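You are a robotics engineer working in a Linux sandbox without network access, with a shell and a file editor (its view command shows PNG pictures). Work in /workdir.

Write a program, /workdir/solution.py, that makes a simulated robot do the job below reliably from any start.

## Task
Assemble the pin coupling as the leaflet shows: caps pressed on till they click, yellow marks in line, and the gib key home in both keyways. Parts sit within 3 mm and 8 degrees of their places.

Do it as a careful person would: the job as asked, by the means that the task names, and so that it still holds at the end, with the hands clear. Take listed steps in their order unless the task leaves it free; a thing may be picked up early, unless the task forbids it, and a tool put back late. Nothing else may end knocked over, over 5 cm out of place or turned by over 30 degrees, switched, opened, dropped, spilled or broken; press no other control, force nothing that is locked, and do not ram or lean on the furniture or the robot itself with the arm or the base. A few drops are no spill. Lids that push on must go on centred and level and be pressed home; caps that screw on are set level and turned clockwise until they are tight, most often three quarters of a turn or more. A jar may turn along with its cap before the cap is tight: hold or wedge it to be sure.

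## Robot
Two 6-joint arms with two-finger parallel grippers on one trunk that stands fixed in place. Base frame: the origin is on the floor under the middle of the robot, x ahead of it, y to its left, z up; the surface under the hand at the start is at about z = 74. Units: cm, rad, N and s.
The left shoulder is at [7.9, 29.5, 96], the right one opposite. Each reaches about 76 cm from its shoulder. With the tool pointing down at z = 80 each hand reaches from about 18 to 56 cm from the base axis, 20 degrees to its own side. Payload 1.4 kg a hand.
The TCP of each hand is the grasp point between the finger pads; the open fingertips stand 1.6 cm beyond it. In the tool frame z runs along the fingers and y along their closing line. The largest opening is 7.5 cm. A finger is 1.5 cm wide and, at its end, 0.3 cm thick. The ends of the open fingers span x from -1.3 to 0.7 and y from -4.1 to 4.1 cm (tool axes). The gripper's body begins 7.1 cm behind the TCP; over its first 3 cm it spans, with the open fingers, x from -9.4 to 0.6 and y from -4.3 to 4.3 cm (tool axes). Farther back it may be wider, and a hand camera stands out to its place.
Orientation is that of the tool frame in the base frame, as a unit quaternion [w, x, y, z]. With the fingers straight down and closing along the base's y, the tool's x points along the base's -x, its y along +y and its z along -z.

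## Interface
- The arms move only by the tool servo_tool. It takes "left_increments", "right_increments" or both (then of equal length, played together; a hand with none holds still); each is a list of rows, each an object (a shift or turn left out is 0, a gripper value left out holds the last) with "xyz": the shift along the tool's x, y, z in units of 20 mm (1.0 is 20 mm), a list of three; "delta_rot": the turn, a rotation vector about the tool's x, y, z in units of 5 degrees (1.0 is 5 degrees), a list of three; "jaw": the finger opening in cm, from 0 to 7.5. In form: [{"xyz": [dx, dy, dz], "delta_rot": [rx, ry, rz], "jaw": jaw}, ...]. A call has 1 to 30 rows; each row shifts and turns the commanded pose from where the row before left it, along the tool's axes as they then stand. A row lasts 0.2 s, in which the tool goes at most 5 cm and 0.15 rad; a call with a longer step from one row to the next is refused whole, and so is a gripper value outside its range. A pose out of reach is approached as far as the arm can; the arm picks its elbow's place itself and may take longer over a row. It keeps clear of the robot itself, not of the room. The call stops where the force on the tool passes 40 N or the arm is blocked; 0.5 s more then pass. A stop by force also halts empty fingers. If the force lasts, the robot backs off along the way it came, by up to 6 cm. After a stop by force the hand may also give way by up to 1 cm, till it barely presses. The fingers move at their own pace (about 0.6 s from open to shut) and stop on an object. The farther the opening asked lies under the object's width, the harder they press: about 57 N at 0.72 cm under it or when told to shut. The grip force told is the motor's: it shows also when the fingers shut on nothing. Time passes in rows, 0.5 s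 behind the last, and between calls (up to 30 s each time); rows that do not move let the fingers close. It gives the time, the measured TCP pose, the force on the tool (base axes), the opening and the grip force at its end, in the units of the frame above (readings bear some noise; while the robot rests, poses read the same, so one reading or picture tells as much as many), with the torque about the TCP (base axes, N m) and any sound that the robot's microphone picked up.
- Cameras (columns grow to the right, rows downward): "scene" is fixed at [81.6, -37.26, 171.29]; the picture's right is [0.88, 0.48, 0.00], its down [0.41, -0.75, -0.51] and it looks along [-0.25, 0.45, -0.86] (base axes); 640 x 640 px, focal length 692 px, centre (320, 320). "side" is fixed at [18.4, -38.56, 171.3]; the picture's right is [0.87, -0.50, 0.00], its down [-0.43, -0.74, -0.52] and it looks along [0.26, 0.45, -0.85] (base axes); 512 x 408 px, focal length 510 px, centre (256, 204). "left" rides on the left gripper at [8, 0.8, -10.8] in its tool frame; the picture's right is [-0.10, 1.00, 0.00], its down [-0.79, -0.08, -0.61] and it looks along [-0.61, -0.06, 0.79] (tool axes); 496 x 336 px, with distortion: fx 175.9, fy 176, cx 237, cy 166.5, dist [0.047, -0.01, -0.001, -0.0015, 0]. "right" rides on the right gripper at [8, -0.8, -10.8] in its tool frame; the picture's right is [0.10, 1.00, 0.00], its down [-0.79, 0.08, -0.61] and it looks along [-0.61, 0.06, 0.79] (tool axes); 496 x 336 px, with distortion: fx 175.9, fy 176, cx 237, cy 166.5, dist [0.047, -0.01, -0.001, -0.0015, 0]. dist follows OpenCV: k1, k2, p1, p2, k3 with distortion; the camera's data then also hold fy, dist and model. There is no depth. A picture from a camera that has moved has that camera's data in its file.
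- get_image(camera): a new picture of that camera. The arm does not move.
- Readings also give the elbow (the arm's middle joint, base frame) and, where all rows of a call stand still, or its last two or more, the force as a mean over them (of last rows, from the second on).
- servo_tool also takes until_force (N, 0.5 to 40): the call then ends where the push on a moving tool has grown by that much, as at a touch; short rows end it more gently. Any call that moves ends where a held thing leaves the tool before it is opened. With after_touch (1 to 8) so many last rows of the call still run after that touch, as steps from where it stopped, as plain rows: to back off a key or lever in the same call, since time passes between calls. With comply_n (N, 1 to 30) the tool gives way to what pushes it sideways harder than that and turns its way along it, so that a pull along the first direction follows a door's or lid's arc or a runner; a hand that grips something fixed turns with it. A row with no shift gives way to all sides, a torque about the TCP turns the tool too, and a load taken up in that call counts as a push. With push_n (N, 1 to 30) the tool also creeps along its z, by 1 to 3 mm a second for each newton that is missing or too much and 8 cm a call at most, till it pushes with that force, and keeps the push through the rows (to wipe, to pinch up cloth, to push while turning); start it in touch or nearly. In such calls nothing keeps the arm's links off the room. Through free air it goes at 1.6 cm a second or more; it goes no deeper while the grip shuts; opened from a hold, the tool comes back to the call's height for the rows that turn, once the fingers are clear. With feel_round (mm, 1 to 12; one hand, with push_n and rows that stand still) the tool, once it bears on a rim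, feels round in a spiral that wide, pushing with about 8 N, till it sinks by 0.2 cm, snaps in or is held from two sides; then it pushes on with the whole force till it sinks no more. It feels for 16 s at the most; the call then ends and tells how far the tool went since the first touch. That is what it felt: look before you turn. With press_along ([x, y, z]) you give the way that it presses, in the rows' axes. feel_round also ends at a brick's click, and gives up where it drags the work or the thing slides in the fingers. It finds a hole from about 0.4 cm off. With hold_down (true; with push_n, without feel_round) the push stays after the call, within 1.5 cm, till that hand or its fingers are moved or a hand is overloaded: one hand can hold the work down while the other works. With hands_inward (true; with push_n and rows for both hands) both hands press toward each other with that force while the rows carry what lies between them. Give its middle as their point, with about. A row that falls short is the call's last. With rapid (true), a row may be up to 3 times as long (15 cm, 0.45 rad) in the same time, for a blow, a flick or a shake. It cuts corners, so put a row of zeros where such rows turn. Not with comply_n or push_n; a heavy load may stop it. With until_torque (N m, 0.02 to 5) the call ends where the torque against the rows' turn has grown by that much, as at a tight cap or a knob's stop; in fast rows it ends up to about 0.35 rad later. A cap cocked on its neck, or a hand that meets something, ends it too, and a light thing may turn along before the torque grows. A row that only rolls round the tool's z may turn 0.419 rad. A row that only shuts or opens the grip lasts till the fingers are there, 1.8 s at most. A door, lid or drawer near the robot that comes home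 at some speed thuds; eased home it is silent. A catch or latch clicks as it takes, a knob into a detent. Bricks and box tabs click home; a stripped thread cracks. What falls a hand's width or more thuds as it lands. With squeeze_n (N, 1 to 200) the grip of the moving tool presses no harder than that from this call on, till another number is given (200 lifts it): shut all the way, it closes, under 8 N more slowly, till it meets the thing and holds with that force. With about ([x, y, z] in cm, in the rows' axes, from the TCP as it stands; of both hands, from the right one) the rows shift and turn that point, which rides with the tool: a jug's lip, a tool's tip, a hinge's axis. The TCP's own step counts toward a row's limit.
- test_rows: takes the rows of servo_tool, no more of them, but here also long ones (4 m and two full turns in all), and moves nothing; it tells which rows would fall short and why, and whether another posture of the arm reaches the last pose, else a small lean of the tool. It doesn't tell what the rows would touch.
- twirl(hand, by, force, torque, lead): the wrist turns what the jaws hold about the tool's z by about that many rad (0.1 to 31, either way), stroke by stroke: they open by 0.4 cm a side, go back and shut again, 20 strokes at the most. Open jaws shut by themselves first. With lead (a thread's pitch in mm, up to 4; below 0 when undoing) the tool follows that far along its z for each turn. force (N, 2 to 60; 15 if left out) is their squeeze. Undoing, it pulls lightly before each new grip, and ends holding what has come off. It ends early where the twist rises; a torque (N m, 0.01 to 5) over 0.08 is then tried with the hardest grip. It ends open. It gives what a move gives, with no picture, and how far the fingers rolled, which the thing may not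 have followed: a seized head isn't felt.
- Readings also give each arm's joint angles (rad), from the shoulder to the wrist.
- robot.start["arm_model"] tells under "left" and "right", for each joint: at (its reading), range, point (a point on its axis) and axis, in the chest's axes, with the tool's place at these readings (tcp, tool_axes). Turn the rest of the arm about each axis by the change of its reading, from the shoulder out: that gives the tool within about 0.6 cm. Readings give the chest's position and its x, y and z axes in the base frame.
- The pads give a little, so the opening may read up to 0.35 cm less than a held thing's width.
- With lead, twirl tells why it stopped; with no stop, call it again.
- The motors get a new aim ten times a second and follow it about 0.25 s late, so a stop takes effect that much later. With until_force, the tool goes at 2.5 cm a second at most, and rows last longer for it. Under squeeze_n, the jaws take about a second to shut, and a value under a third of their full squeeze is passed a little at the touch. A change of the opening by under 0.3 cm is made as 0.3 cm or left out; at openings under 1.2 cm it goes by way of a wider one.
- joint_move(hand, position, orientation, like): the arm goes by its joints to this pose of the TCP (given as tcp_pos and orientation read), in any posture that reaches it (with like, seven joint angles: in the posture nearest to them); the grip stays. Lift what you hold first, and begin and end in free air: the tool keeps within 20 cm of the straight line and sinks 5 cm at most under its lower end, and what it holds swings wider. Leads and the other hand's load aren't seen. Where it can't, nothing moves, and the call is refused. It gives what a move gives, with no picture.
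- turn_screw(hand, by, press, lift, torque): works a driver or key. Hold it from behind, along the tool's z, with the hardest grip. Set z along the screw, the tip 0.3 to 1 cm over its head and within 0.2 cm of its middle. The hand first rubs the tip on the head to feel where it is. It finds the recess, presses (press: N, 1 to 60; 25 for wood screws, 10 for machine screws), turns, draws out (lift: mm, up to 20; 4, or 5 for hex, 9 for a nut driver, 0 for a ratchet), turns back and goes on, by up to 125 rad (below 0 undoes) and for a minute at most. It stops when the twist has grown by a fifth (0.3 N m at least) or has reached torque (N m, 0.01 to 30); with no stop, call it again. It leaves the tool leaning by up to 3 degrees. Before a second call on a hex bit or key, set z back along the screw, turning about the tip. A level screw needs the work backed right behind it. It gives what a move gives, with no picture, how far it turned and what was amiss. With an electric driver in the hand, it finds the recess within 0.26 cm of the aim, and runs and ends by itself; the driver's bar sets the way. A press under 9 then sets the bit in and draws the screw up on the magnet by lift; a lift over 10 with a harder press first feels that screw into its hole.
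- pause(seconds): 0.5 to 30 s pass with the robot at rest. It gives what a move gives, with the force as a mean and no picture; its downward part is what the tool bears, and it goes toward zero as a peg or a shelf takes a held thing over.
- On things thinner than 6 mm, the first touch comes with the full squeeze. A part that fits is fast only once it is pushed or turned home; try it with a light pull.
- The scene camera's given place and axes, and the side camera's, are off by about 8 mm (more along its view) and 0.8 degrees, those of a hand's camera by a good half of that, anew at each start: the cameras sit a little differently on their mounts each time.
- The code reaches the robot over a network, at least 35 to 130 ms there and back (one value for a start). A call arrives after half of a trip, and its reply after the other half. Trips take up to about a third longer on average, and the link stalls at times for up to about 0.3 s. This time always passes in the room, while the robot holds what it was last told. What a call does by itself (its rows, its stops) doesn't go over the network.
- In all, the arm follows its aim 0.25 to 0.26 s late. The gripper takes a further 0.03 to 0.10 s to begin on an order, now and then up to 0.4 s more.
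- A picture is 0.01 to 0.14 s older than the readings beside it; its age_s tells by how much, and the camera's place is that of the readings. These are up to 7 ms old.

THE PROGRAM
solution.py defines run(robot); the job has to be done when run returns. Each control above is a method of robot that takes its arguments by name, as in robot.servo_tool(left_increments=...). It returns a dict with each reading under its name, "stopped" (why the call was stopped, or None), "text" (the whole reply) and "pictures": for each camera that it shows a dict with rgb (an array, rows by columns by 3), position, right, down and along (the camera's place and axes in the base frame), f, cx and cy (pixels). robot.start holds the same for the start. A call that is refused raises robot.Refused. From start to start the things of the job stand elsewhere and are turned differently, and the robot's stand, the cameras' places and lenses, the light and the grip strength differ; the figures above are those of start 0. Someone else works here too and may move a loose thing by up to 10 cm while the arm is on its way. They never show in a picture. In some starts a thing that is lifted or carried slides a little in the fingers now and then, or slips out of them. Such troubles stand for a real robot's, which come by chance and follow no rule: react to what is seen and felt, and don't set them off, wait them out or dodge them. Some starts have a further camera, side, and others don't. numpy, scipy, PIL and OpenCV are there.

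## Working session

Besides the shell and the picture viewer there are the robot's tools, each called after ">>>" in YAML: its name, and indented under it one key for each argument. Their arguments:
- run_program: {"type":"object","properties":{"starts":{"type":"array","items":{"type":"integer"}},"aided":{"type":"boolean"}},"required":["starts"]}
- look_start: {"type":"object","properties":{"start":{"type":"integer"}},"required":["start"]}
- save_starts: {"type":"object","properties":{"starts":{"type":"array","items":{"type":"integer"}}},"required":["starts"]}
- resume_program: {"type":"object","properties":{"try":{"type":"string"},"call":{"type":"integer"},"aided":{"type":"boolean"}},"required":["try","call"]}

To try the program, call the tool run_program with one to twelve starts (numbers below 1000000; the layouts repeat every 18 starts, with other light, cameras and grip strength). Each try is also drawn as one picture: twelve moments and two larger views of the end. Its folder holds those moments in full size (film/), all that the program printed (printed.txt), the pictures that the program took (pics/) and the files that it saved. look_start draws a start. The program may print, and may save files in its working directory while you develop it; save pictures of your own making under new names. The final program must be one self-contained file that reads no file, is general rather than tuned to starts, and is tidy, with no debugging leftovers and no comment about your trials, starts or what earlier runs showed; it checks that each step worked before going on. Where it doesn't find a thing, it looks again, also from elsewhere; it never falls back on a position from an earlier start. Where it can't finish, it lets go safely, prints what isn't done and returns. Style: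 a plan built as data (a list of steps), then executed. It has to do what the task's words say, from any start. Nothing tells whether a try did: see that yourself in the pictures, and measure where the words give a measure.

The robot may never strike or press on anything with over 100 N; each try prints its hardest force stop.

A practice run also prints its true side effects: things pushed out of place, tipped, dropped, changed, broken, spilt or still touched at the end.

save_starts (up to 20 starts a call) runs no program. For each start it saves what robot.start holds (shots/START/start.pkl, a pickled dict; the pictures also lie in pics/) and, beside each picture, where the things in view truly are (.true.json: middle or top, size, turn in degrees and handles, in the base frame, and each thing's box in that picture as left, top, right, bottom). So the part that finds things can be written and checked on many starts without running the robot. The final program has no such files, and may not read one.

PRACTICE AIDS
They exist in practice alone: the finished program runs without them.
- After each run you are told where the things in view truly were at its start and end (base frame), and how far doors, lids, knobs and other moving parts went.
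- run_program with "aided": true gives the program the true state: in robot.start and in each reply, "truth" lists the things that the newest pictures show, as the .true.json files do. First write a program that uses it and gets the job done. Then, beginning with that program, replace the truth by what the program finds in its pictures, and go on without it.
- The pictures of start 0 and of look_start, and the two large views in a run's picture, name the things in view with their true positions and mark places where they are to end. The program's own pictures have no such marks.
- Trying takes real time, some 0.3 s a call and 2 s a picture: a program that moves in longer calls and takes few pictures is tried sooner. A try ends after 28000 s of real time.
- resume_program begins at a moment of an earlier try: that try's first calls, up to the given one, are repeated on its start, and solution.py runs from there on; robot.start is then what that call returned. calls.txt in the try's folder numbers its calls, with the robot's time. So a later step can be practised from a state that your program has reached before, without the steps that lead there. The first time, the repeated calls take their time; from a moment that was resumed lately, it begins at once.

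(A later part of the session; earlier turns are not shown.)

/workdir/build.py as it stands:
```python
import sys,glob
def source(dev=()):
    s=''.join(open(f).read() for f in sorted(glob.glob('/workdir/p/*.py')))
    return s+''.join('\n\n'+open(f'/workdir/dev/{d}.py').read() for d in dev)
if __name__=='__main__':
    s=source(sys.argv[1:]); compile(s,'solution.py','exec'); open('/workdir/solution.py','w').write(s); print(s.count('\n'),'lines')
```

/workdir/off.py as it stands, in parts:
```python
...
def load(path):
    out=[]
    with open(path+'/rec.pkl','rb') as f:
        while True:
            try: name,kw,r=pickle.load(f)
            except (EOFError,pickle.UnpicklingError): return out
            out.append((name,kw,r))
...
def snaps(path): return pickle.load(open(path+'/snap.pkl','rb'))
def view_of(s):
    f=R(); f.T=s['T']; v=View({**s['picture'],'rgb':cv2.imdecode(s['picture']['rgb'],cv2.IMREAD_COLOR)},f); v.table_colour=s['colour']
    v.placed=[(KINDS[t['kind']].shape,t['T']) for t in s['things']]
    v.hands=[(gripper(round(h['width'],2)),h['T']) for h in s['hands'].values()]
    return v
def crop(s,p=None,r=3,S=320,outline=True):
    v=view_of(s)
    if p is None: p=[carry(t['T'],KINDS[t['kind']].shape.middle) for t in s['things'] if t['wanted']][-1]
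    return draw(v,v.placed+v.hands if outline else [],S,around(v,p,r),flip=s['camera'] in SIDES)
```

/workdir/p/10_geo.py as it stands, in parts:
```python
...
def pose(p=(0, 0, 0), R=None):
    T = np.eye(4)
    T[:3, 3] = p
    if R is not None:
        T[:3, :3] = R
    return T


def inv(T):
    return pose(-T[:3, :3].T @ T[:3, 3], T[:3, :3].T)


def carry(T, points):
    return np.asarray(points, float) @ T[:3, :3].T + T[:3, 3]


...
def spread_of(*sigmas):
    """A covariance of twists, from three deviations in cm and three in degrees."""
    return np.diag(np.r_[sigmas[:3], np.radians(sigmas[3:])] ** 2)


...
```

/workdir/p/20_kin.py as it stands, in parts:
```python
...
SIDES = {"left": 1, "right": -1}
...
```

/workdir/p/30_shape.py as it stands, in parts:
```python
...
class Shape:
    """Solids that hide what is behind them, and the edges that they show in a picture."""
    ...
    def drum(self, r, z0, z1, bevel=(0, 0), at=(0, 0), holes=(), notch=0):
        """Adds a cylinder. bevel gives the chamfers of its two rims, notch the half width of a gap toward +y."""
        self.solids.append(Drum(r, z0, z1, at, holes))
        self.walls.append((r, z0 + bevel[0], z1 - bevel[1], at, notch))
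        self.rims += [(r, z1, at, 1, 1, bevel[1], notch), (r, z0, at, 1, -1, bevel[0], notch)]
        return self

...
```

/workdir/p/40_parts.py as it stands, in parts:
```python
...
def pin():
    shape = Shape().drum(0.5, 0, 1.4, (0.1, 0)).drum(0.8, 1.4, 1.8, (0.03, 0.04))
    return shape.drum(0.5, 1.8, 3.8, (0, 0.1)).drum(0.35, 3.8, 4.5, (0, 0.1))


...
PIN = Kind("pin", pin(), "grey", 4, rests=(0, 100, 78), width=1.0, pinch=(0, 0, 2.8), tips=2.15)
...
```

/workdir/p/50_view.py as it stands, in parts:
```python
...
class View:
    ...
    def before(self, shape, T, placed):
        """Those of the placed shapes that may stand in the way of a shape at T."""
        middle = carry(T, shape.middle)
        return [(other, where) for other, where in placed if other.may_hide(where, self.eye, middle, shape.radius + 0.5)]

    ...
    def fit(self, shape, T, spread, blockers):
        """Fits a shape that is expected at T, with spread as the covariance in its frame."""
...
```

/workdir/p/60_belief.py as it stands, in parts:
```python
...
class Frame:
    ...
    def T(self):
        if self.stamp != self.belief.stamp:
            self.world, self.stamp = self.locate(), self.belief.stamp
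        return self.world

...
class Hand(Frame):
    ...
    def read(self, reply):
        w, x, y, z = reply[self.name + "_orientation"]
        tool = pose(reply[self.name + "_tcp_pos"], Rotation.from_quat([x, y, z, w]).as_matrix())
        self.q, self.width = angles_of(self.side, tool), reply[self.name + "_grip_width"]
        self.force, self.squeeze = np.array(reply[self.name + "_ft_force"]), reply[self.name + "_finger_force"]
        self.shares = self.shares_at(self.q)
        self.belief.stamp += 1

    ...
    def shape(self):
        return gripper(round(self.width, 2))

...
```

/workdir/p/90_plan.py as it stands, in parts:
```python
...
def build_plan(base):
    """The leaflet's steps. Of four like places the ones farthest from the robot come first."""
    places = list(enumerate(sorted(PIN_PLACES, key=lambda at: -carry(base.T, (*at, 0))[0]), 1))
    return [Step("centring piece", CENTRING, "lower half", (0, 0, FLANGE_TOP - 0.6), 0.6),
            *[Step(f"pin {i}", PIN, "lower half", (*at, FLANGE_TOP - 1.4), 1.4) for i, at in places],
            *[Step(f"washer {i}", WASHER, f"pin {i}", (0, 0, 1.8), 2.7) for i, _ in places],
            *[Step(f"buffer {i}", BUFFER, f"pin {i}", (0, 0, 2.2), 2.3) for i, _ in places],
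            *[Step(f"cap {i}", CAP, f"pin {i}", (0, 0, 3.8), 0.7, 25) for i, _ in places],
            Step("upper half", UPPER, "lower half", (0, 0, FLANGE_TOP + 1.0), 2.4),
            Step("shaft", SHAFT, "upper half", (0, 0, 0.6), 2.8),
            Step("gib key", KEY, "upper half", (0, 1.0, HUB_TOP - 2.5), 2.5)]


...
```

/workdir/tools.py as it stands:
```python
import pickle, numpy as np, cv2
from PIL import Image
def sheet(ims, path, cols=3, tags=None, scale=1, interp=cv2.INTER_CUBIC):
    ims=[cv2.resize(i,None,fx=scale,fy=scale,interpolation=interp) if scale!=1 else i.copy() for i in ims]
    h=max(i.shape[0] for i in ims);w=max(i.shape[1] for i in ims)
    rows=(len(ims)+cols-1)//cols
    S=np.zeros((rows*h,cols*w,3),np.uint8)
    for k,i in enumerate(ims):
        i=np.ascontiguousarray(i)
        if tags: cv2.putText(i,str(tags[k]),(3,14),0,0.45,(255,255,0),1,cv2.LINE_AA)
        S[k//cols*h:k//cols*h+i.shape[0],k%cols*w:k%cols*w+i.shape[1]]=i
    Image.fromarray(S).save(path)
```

View /workdir/start0/pics/000_scene.png

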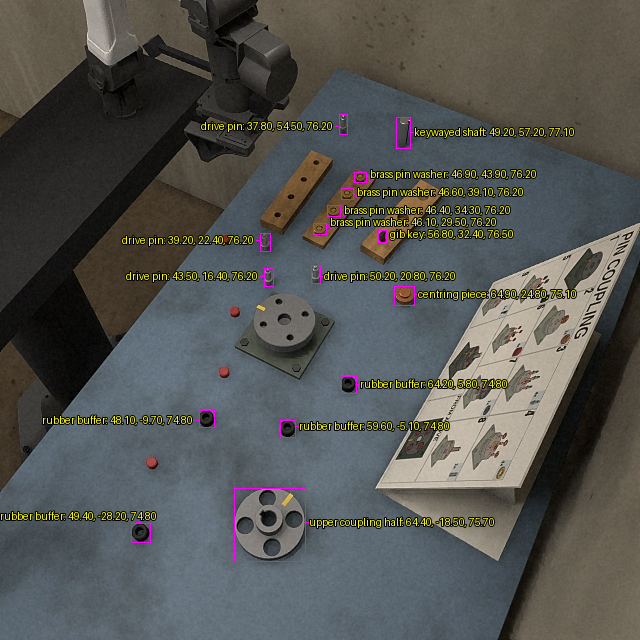

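```bash
cd /workdir; cat runs/008_start2/log.txt | cut -c1-220; cat dev/small.py; cat t16.py
```

```text
[24 31s] SEARCHED [('lower ', [45, -7], 1.7), ('upper ', [33, -22], 1.2), ('leafle', [66, -22], 1.7), ('key ra', [20, 35], 1.0), ('key ra', [53, 19], 1.7), ('pin ra', [33, 21], 1.8), ('washer', [40, 19], 1.9), ('gib ke',
[24 31s] PICK centring piece [48.69  9.83 73.99] left tilt 25 head -15 open 4.6 cost 0.2
[26 54s]   confirm [48.69  9.81 73.98] rate 0.86 sur 0.5 sig [0.23 0.14 0.2 ]
[28 56s]   confirm [48.69  9.82 73.99] rate 0.84 sur 0.1 sig [0.21 0.13 0.19]
[38 65s]  picked w 3.08 F 53.5 grip err mm/deg [-1.04  0.01 -0.07  0.08  1.19 -0.15]
[38 65s] PUT centring piece [45.13 -6.9  78.54] 0.6
[40 71s]   watch from [  7.19 -24.35  14.53] tilt 26 head -46
[42 71s]   obs off [-4.55  0.24 26.33] lean 0.6  sig [0.32 0.15 0.18] cen:0.57/0 low:0.79/1 | low:0.80/3 cen:0.50/2
[47 75s]   obs off [1.15 1.81 7.88] lean 0.2  sig [0.27 0.12 0.15] cen:0.62/0 low:0.76/3 | low:0.79/1 cen:0.49/0
[53 78s]   obs off [ 1.92  0.31 11.26] lean 0.0  sig [0.25 0.12 0.15] cen:0.59/0 low:0.79/1 | low:0.79/1 cen:0.49/0
[59 82s]   obs off [-0.91  1.49  7.  ] lean 0.4  sig [0.25 0.11 0.15] cen:0.62/0 low:0.80/1 | low:0.78/6 cen:0.52/1
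[65 86s]   obs off [ 0.57 -0.95 10.07] lean 0.2  sig [0.24 0.11 0.14] cen:0.59/0 low:0.80/1 | low:0.78/4 cen:0.54/1
[66 89s]    STOP stopped in row 6 (left hand): the force on the tool changed by as much as was asked; the commanded pose now lies on the row's line, as far along as the tool got []
[66 89s]   pushed False F [ 0.5 -0.9  3. ] left mm [-0.96 -0.15  7.14]
[68 89s]   obs off [-0.37  0.44  1.53] lean 0.1  sig [0.35 0.13 0.15] cen:0.59/0 low:0.78/0 | low:0.80/2 cen:0.44/0
[74 94s]   obs off [ 0.23 -0.25  0.69] lean 0.2  sig [0.21 0.23 0.16] low:0.76/1 cen:0.68/1 | low:0.81/1 cen:0.68/1
[74 94s]  put -> (np.float64(1.7144036323288125), np.float64(4.051943360763686))
[74 94s] PICK pin [45.62  3.71 74.  ] right tilt 15 head 45 open 2.4 cost 0.2
[77 101s]   confirm [45.67  3.78 74.  ] rate 0.58 sur 0.2 sig [0.16 0.17 0.2 ]
[79 102s]   confirm [45.68  3.81 74.  ] rate 0.56 sur 1.5 sig [0.15 0.16 0.19]
[89 111s]  picked w 0.88 F 53.1 grip err mm/deg [ 3.3   0.03  2.16 -0.15 -3.91  0.17]
[89 111s] PUT pin [47.67 -4.48 77.72] 1.4
[91 117s]   watch from [ 0.75 27.67  8.92] tilt 11 head 28
[93 117s]   obs off [-0.82 -1.29 32.83] lean 1.9  sig [0.53 0.57 0.35] low:0.78/1 | low:0.70/2 pin:0.43/1
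[99 121s]   obs off [ 0.8  -0.02 17.13] lean 2.1  sig [0.6  0.72 0.38] low:0.78/1 | low:0.69/0 pin:0.36/1
[105 125s]   obs off [-0.51 -0.15 17.43] lean 1.4  sig [0.63 0.82 0.4 ] low:0.79/1 | low:0.70/2 pin:0.36/0
[111 129s]   obs off [-0.02  0.39 15.95] lean 0.1  sig [4.82 0.95 3.11] low:0.79/1 | low:0.70/1
[112 132s]    STOP stopped in row 9 (right hand): the force on the tool changed by as much as was asked; the commanded pose now lies on the row's line, as far along as the tool got []
[112 132s]   pushed False F [-2.6 -1.3 -1.1] left mm [-0.77 -0.7   7.5 ]
[114 132s]   obs off [-2.28 -1.78  1.55] lean 6.4  sig [1.47 0.53 1.38] pin:0.40/1 low:0.80/0 | low:0.71/1
[120 137s]   obs off [ 0.33 -0.03  0.73] lean 0.9  sig [0.39 0.36 0.67] low:0.78/1 pin:0.36/2 | low:0.71/1
[120 137s]  put -> (np.float64(1.3158254780545635), np.float64(2.8414838812869534))
[120 137s] PICK pin [57.83 -7.29 74.  ] right tilt 25 head 30 open 2.4 cost 0.3
[122 140s]   confirm [57.85 -7.24 74.  ] rate 0.5 sur 5.8 sig [0.25 0.28 0.31]
[124 141s]   confirm [57.86 -7.22 74.  ] rate 0.49 sur 2.2 sig [0.24 0.25 0.27]
[134 150s]  picked w 0.88 F 53.1 grip err mm/deg [ 2.27 -0.08  1.14 -0.02 -1.35  0.42]
[134 150s] PUT pin [47.64 -9.24 77.74] 1.4
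[136 154s]   watch from [ 6.9  24.22 14.1 ] tilt 23 head 43
[138 154s]   obs off [ 1.64 -0.19 36.6 ] lean 0.1  sig [0.39 0.16 0.23] pin:0.35/0 low:0.81/2 | low:0.68/2 pin:0.41/2
[144 158s]   obs off [ 3.66  0.03 17.28] lean 0.6  sig [0.46 0.16 0.35] pin:0.35/0 low:0.83/2 | low:0.66/2
[150 162s]   obs off [ 0.87 -0.04 17.22] lean 0.3  sig [0.48 0.16 0.38] pin:0.37/0 low:0.83/1 | low:0.65/1
[156 166s]   obs off [-2.65 -1.07 14.88] lean 0.4  sig [4.83 0.51 3.16] low:0.83/1 | low:0.66/1
[162 170s]   obs off [-0.18 -0.5  18.2 ] lean 0.4  sig [1.34 0.27 1.11] pin:0.35/0 low:0.84/1 | low:0.67/1
[163 173s]    STOP stopped in row 10 (right hand): the force on the tool changed by as much as was asked; the commanded pose now lies on the row's line, as far along as the tool got []
[163 173s]   pushed False F [-1.6 -0.9  0.6] left mm [-0.18 -0.05  7.62]
[165 173s]   obs off [ 0.26 -0.46  2.35] lean 0.2  sig [5.15 0.57 3.36] low:0.83/2 | low:0.64/2
[169 176s]   obs off [ 0.21  0.01 17.26] lean 0.5  sig [1.41 0.27 1.21] pin:0.36/0 low:0.83/1 | low:0.65/2
[170 179s]    STOP stopped in row 10 (right hand): the force on the tool changed by as much as was asked; the commanded pose now lies on the row's line, as far along as the tool got []
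[170 179s]   pushed False F [-0.4 -0.5  2.6] left mm [-0.3   0.23  8.1 ]
[172 179s]   obs off [ 0.15 -0.47  2.47] lean 0.5  sig [5.16 0.58 3.39] low:0.84/2 | low:0.63/1
[179 184s]   obs off [-0.17 -0.85 16.71] lean 0.1  sig [7.04 0.75 4.6 ] low:0.84/1 | low:0.66/0
[185 188s]   obs off [ 0.92 -1.1  17.92] lean 0.2  sig [8.51 0.9  5.55] low:0.83/1 | low:0.66/0
[189 190s]   obs off [ 0.04 -0.4  16.62] lean 0.1  sig [9.76 1.02 6.36] low:0.83/1 | low:0.66/0
[190 193s]    STOP stopped in row 10 (right hand): the force on the tool changed by as much as was asked; the commanded pose now lies on the row's line, as far along as the tool got []
[190 193s]   pushed False F [ 0.1 -1.  -0.1] left mm [-0.3   0.11  8.45]
[192 193s]   obs off [-0.05 -0.58  3.03] lean 0.2  sig [10.95  1.14  7.11] low:0.84/1 | low:0.63/0
[193 195s]    TROUBLE the pin doesn't go in
[193 195s] Traceback (most recent call last):
  File "solution.py", line 1993, in run
    _run(robot)
    ~~~~^^^^^^^
  File "solution.py", line 1926, in run
    work(robot)
    ~~~~^^^^^^^
  File "solution.py", line 1919, in work
    done[step.name] = worker.fit_part(step.kind, Seat(done[step.on], pose(step.at), step.depth), step.force)
                      ~~~~~~~~~~~~~~~^^^^^^^^^^^^^^^^^^^^^^^^^^^^^^^^^^^^^^^^^^^^^^^^^^^^^^^^^^^^^^^^^^^^^^^
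  File "solution.py", line 1876, in fit_part
    self.put(stance.hand, to, force if to is seat else TOUCH_FORCE)
    ~~~~~~~~^^^^^^^^^^^^^^^^^^^^^^^^^^^^^^^^^^^^^^^^^^^^^^^^^^^^^^^
  File "solution.py", line 1963, in g
    r = f(self, *a, **k)
  File "solution.py", line 1838, in put
    raise Trouble(f"the {thing.kind.name} doesn't go in")
<run_path>.Trouble: the pin doesn't go in

def run(robot):
    robot = Recorder(robot)
    S = Scene(robot); M = Motion(robot, S)
    rng = np.random.default_rng(int(abs(robot.start["left_tcp_pos"][0]) * 1000))
    tilt = rng.choice([10, 25, 35]); reach = {10: 44, 25: 52, 35: 57}[tilt]
    for h in S.hands.values():
        M.travel(h, park_of(h.side))
    for h in S.hands.values():
        M.travel(h, pose((6 + reach, 28 * h.side, 91), attitude(rad(rng.uniform(-25, 25)), rad(tilt))))
    def go(d, rows=1, still=0):
        kw = {}
        for n, h in S.hands.items():
            v = h.T[:3, :3].T @ (d() / rows)
            kw[n + "_increments"] = [{"xyz": (v / 2).tolist()}] * rows + [{"xyz": [0, 0, 0]}] * still
        M.take(robot.servo_tool(**kw))
    for i in range(10): go(lambda: np.zeros(3))
    for i in range(5): go(lambda: np.zeros(3), 5)
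    for i in range(3): M.take(robot.pause(seconds=1))
    for c in range(10):
        go(lambda: 2.4 * Z, 3)
        for k in range(4): go(lambda: np.r_[rng.normal(0, .08, 2) * (c >= 3), -.6], 2)
    for i in range(30): go(lambda: rng.normal(0, .12, 3))
    for i in range(25): go(lambda: rng.normal(0, .12, 3), 1, 4)
exec(open('/workdir/t11.py').read().split("if __name__")[0])
import glob
CL=[]
for p in sorted(glob.glob('runs/008_*')):
    ss=snaps(p); tr=list(track(p))
    for arm in SIDES:
        side=SIDES[arm]; hist=[(x[0],angles_of(side,x[6])) for x in tr if x[1]==arm]; cl=[]
        for s in ss:
            if s['camera']!=arm: continue
            h=s['hands'][arm]; b=[t for t in s['things'] if t['kind']=='lower half'][0]
            if not h['held'] or not b['fit'] or norm(b['T'][:3,3]-s['T'][:3,3])>24:
                if len(cl)>3: CL.append((hist,cl))
                cl=[]; continue
            if not cl: off=h['true_q']-h['q']; mount=inv(h['T'])@s['T']; B=b['T']
            cam=chain(side,h['q']+off)[0]@mount
            true=B@inv(b['fit'][0])@s['T']; pt=carry(inv(true),carry(B,(0,0,5.2)))
            d=carry(true,pt)-carry(cam,pt); r=(carry(B,(0,0,5.2))-root_of(side))*(1,1,0)
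            cl.append((s['n'],deg(d@np.cross(Z,r)/(r@r)),d@unit(r)*10,d[2]*10,norm(r)))
        if len(cl)>3: CL.append((hist,cl))
def model(hist,w,j=0):
    out={};play=0;last=hist[0][1][j]
    for n,q in hist: play=np.clip(play+deg(q[j]-last),-w,w); last=q[j]; out[n]=play
    return out
for w in (0,.05,.1,.125,.15,.2,.3):
    r=[];X_=[]
    for hist,cl in CL:
        m=model(hist,w); v=np.array([(c[1],m[max(k for k in m if k<c[0])]) for c in cl]); X_+=list(v-v.mean(0))
    X_=np.array(X_); k=-(X_[:,0]@X_[:,1])/(X_[:,1]@X_[:,1]+1e-9); print(w,'gain',round(k,2),'res',(X_[:,0]+X_[:,1]).std().round(3),(X_[:,0]+k*X_[:,1]).std().round(3),len(X_))
print('radial,vertical sd',np.vstack([np.array(cl)[:,2:4]-np.array(cl)[:,2:4].mean(0) for _,cl in CL]).std(0))
for hist,cl in CL[:4]:
    m=model(hist,.15); print([(c[0],round(c[1]-cl[0][1],2),round(-float(m[max(k for k in m if k<c[0])]),2),round(c[2],1),round(c[3],1)) for c in cl])
```

```bash
cd /workdir; cat > t17.py <<'E'
exec(open('/workdir/off.py').read())
import glob
out=[]
for p in sorted(glob.glob('runs/008_*')):
    L=load(p); last=None; M={}
    for name,kw,r in L:
        if name in('start','servo_tool'): last=r; moved=[k[:-11] for k in kw if k.endswith('increments')]; k=0
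        if r.get('pictures'):
            for c,pic in r['pictures'].items():
                if c in SIDES:
                    w,x,y,z=last[c+'_orientation']; T=pose(last[c+'_tcp_pos'],Rotation.from_quat([x,y,z,w]).as_matrix())
                    C=pose(pic['position'],np.c_[pic['right'],pic['down'],pic['along']])
                    if name=='start': M[c]=inv(T)@C
                    else: out.append(np.r_[c in moved,((C@inv(M[c]))[:3,3]-T[:3,3])*10,pic.get('age_s',0)])
out=np.array(out)
for m in (0,1): o=out[out[:,0]==m]; print(m,len(o),o.mean(0),o.std(0),np.abs(o).max(0))
print(L[5][2].get('text','')[:1500] if L[5][0]=='servo_tool' else L[4][2]['text'][:1500])
print({k:v for k,v in pic.items() if k!='rgb'})
E
python3 t17.py
```

```text
0 104 [ 0.    0.18  0.36 -0.02  0.05] [0.   0.32 0.35 0.25 0.04] [0.   0.82 0.78 0.59 0.14]
1 231 [ 1.    0.24  0.08 -0.04  0.05] [0.   0.32 0.29 0.31 0.04] [1.   1.13 1.03 0.96 0.14]
clock: 9.1
left_tcp_pos: [54.33, 22.06, 89.96]
left_orientation: [0.19, 0.036, 0.98, -0.038]
left_ft_force: [-4.5, 0.4, 0.1]
left_ft_torque: [-0.02, -0.06, 0.03]
left_grip_width: 7.5
left_finger_force: 0.0
left_joint angles: [0.145, 0.691, 0.0, 1.22, 0.843, 1.538, 0.077]
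left_elbow: [24.59, 27.31, 116.31]
right_tcp_pos: [29.38, -40.64, 97.42]
right_orientation: [-0.003, 0.002, 1.0, -0.003]
right_ft_force: [0.2, -0.1, 0.2]
right_ft_torque: [0.01, 0.01, 0.03]
right_grip_width: 7.5
right_finger_force: 0.2
right_joint angles: [-0.363, 0.099, 0.0, 1.745, 1.3, 1.578, -0.36]
right_elbow: [10.31, -31.6, 122.3]
left joints allow a turn about the tool's z of: [2.094, -1.92]
chest position: [0.01, -0.0, 96.0]
chest axes: [[1.0, 0.0, 0.0], [0.0, 1.0, 0.0], [0.0, 0.0, 1.0]]
{'position': array([ 40.47, -20.33,  91.04]), 'right': array([-0.97, -0.19, -0.11]), 'down': array([-0.13,  0.12,  0.98]), 'along': array([-0.18,  0.97, -0.14]), 'f': 175.9, 'cx': 237.0, 'cy': 166.5, 'fy': 176.0, 'dist': array([ 0.05, -0.01, -0.  , -0.  ,  0.  ]), 'model': 'radial', 'age_s': 0.12}
```

```bash
cd /workdir; python3 - <<'E'
import re
s=open('p/40_parts.py').read()
s=s.replace('''    shape = Shape().drum(0.5, 0, 1.4, (0.1, 0)).drum(0.8, 1.4, 1.8, (0.03, 0.04))
    return shape.drum(0.5, 1.8, 3.8, (0, 0.1)).drum(0.35, 3.8, 4.5, (0, 0.1))''','''    shape = Shape().drum(0.5, 0, 1.35, (0.12, 0)).drum(0.8, 1.35, 1.8, (0.03, 0.04))
    return shape.drum(0.5, 1.8, 3.8, (0, 0.04)).drum(0.3, 3.8, 4.5, (0, 0.04))''')
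open('p/40_parts.py','w').write(s)
s=open('p/90_plan.py').read()
s=s.replace("FLANGE_TOP - 1.4), 1.4)","FLANGE_TOP - 1.2), 1.2)")
open('p/90_plan.py','w').write(s)
E
cat > t18.py <<'E'
exec(open('/workdir/off.py').read())
ims=[];tags=[]
for run in ('008_start2','008_start13','008_start17'):
    ss=[s for s in snaps('runs/'+run) if any(t['kind']=='pin' and t['state']=='held' for t in s['things'])]
    for s in ss[0:1]+ss[1:5]+ss[-3:]:
        t=[t for t in s['things'] if t['state']=='held'][0]
        v=view_of(s); bl=[x for x in v.placed if x[1] is not t['T']]+v.hands
        f=v.fit(PIN.shape,t['T'],spread_of(.1,.1,.1,2,2,1),v.before(PIN.shape,t['T'],bl))
        ims.append(crop(s,carry(t['T'],(0,0,2)),3.5,200,outline=False)); tags.append(f"{s['n']} {s['camera'][0]} {f and round(f.rate,2)}")
sheet(ims,'v/a.png',8,tags)
E
python3 t18.py
```

```text
(no output)
```

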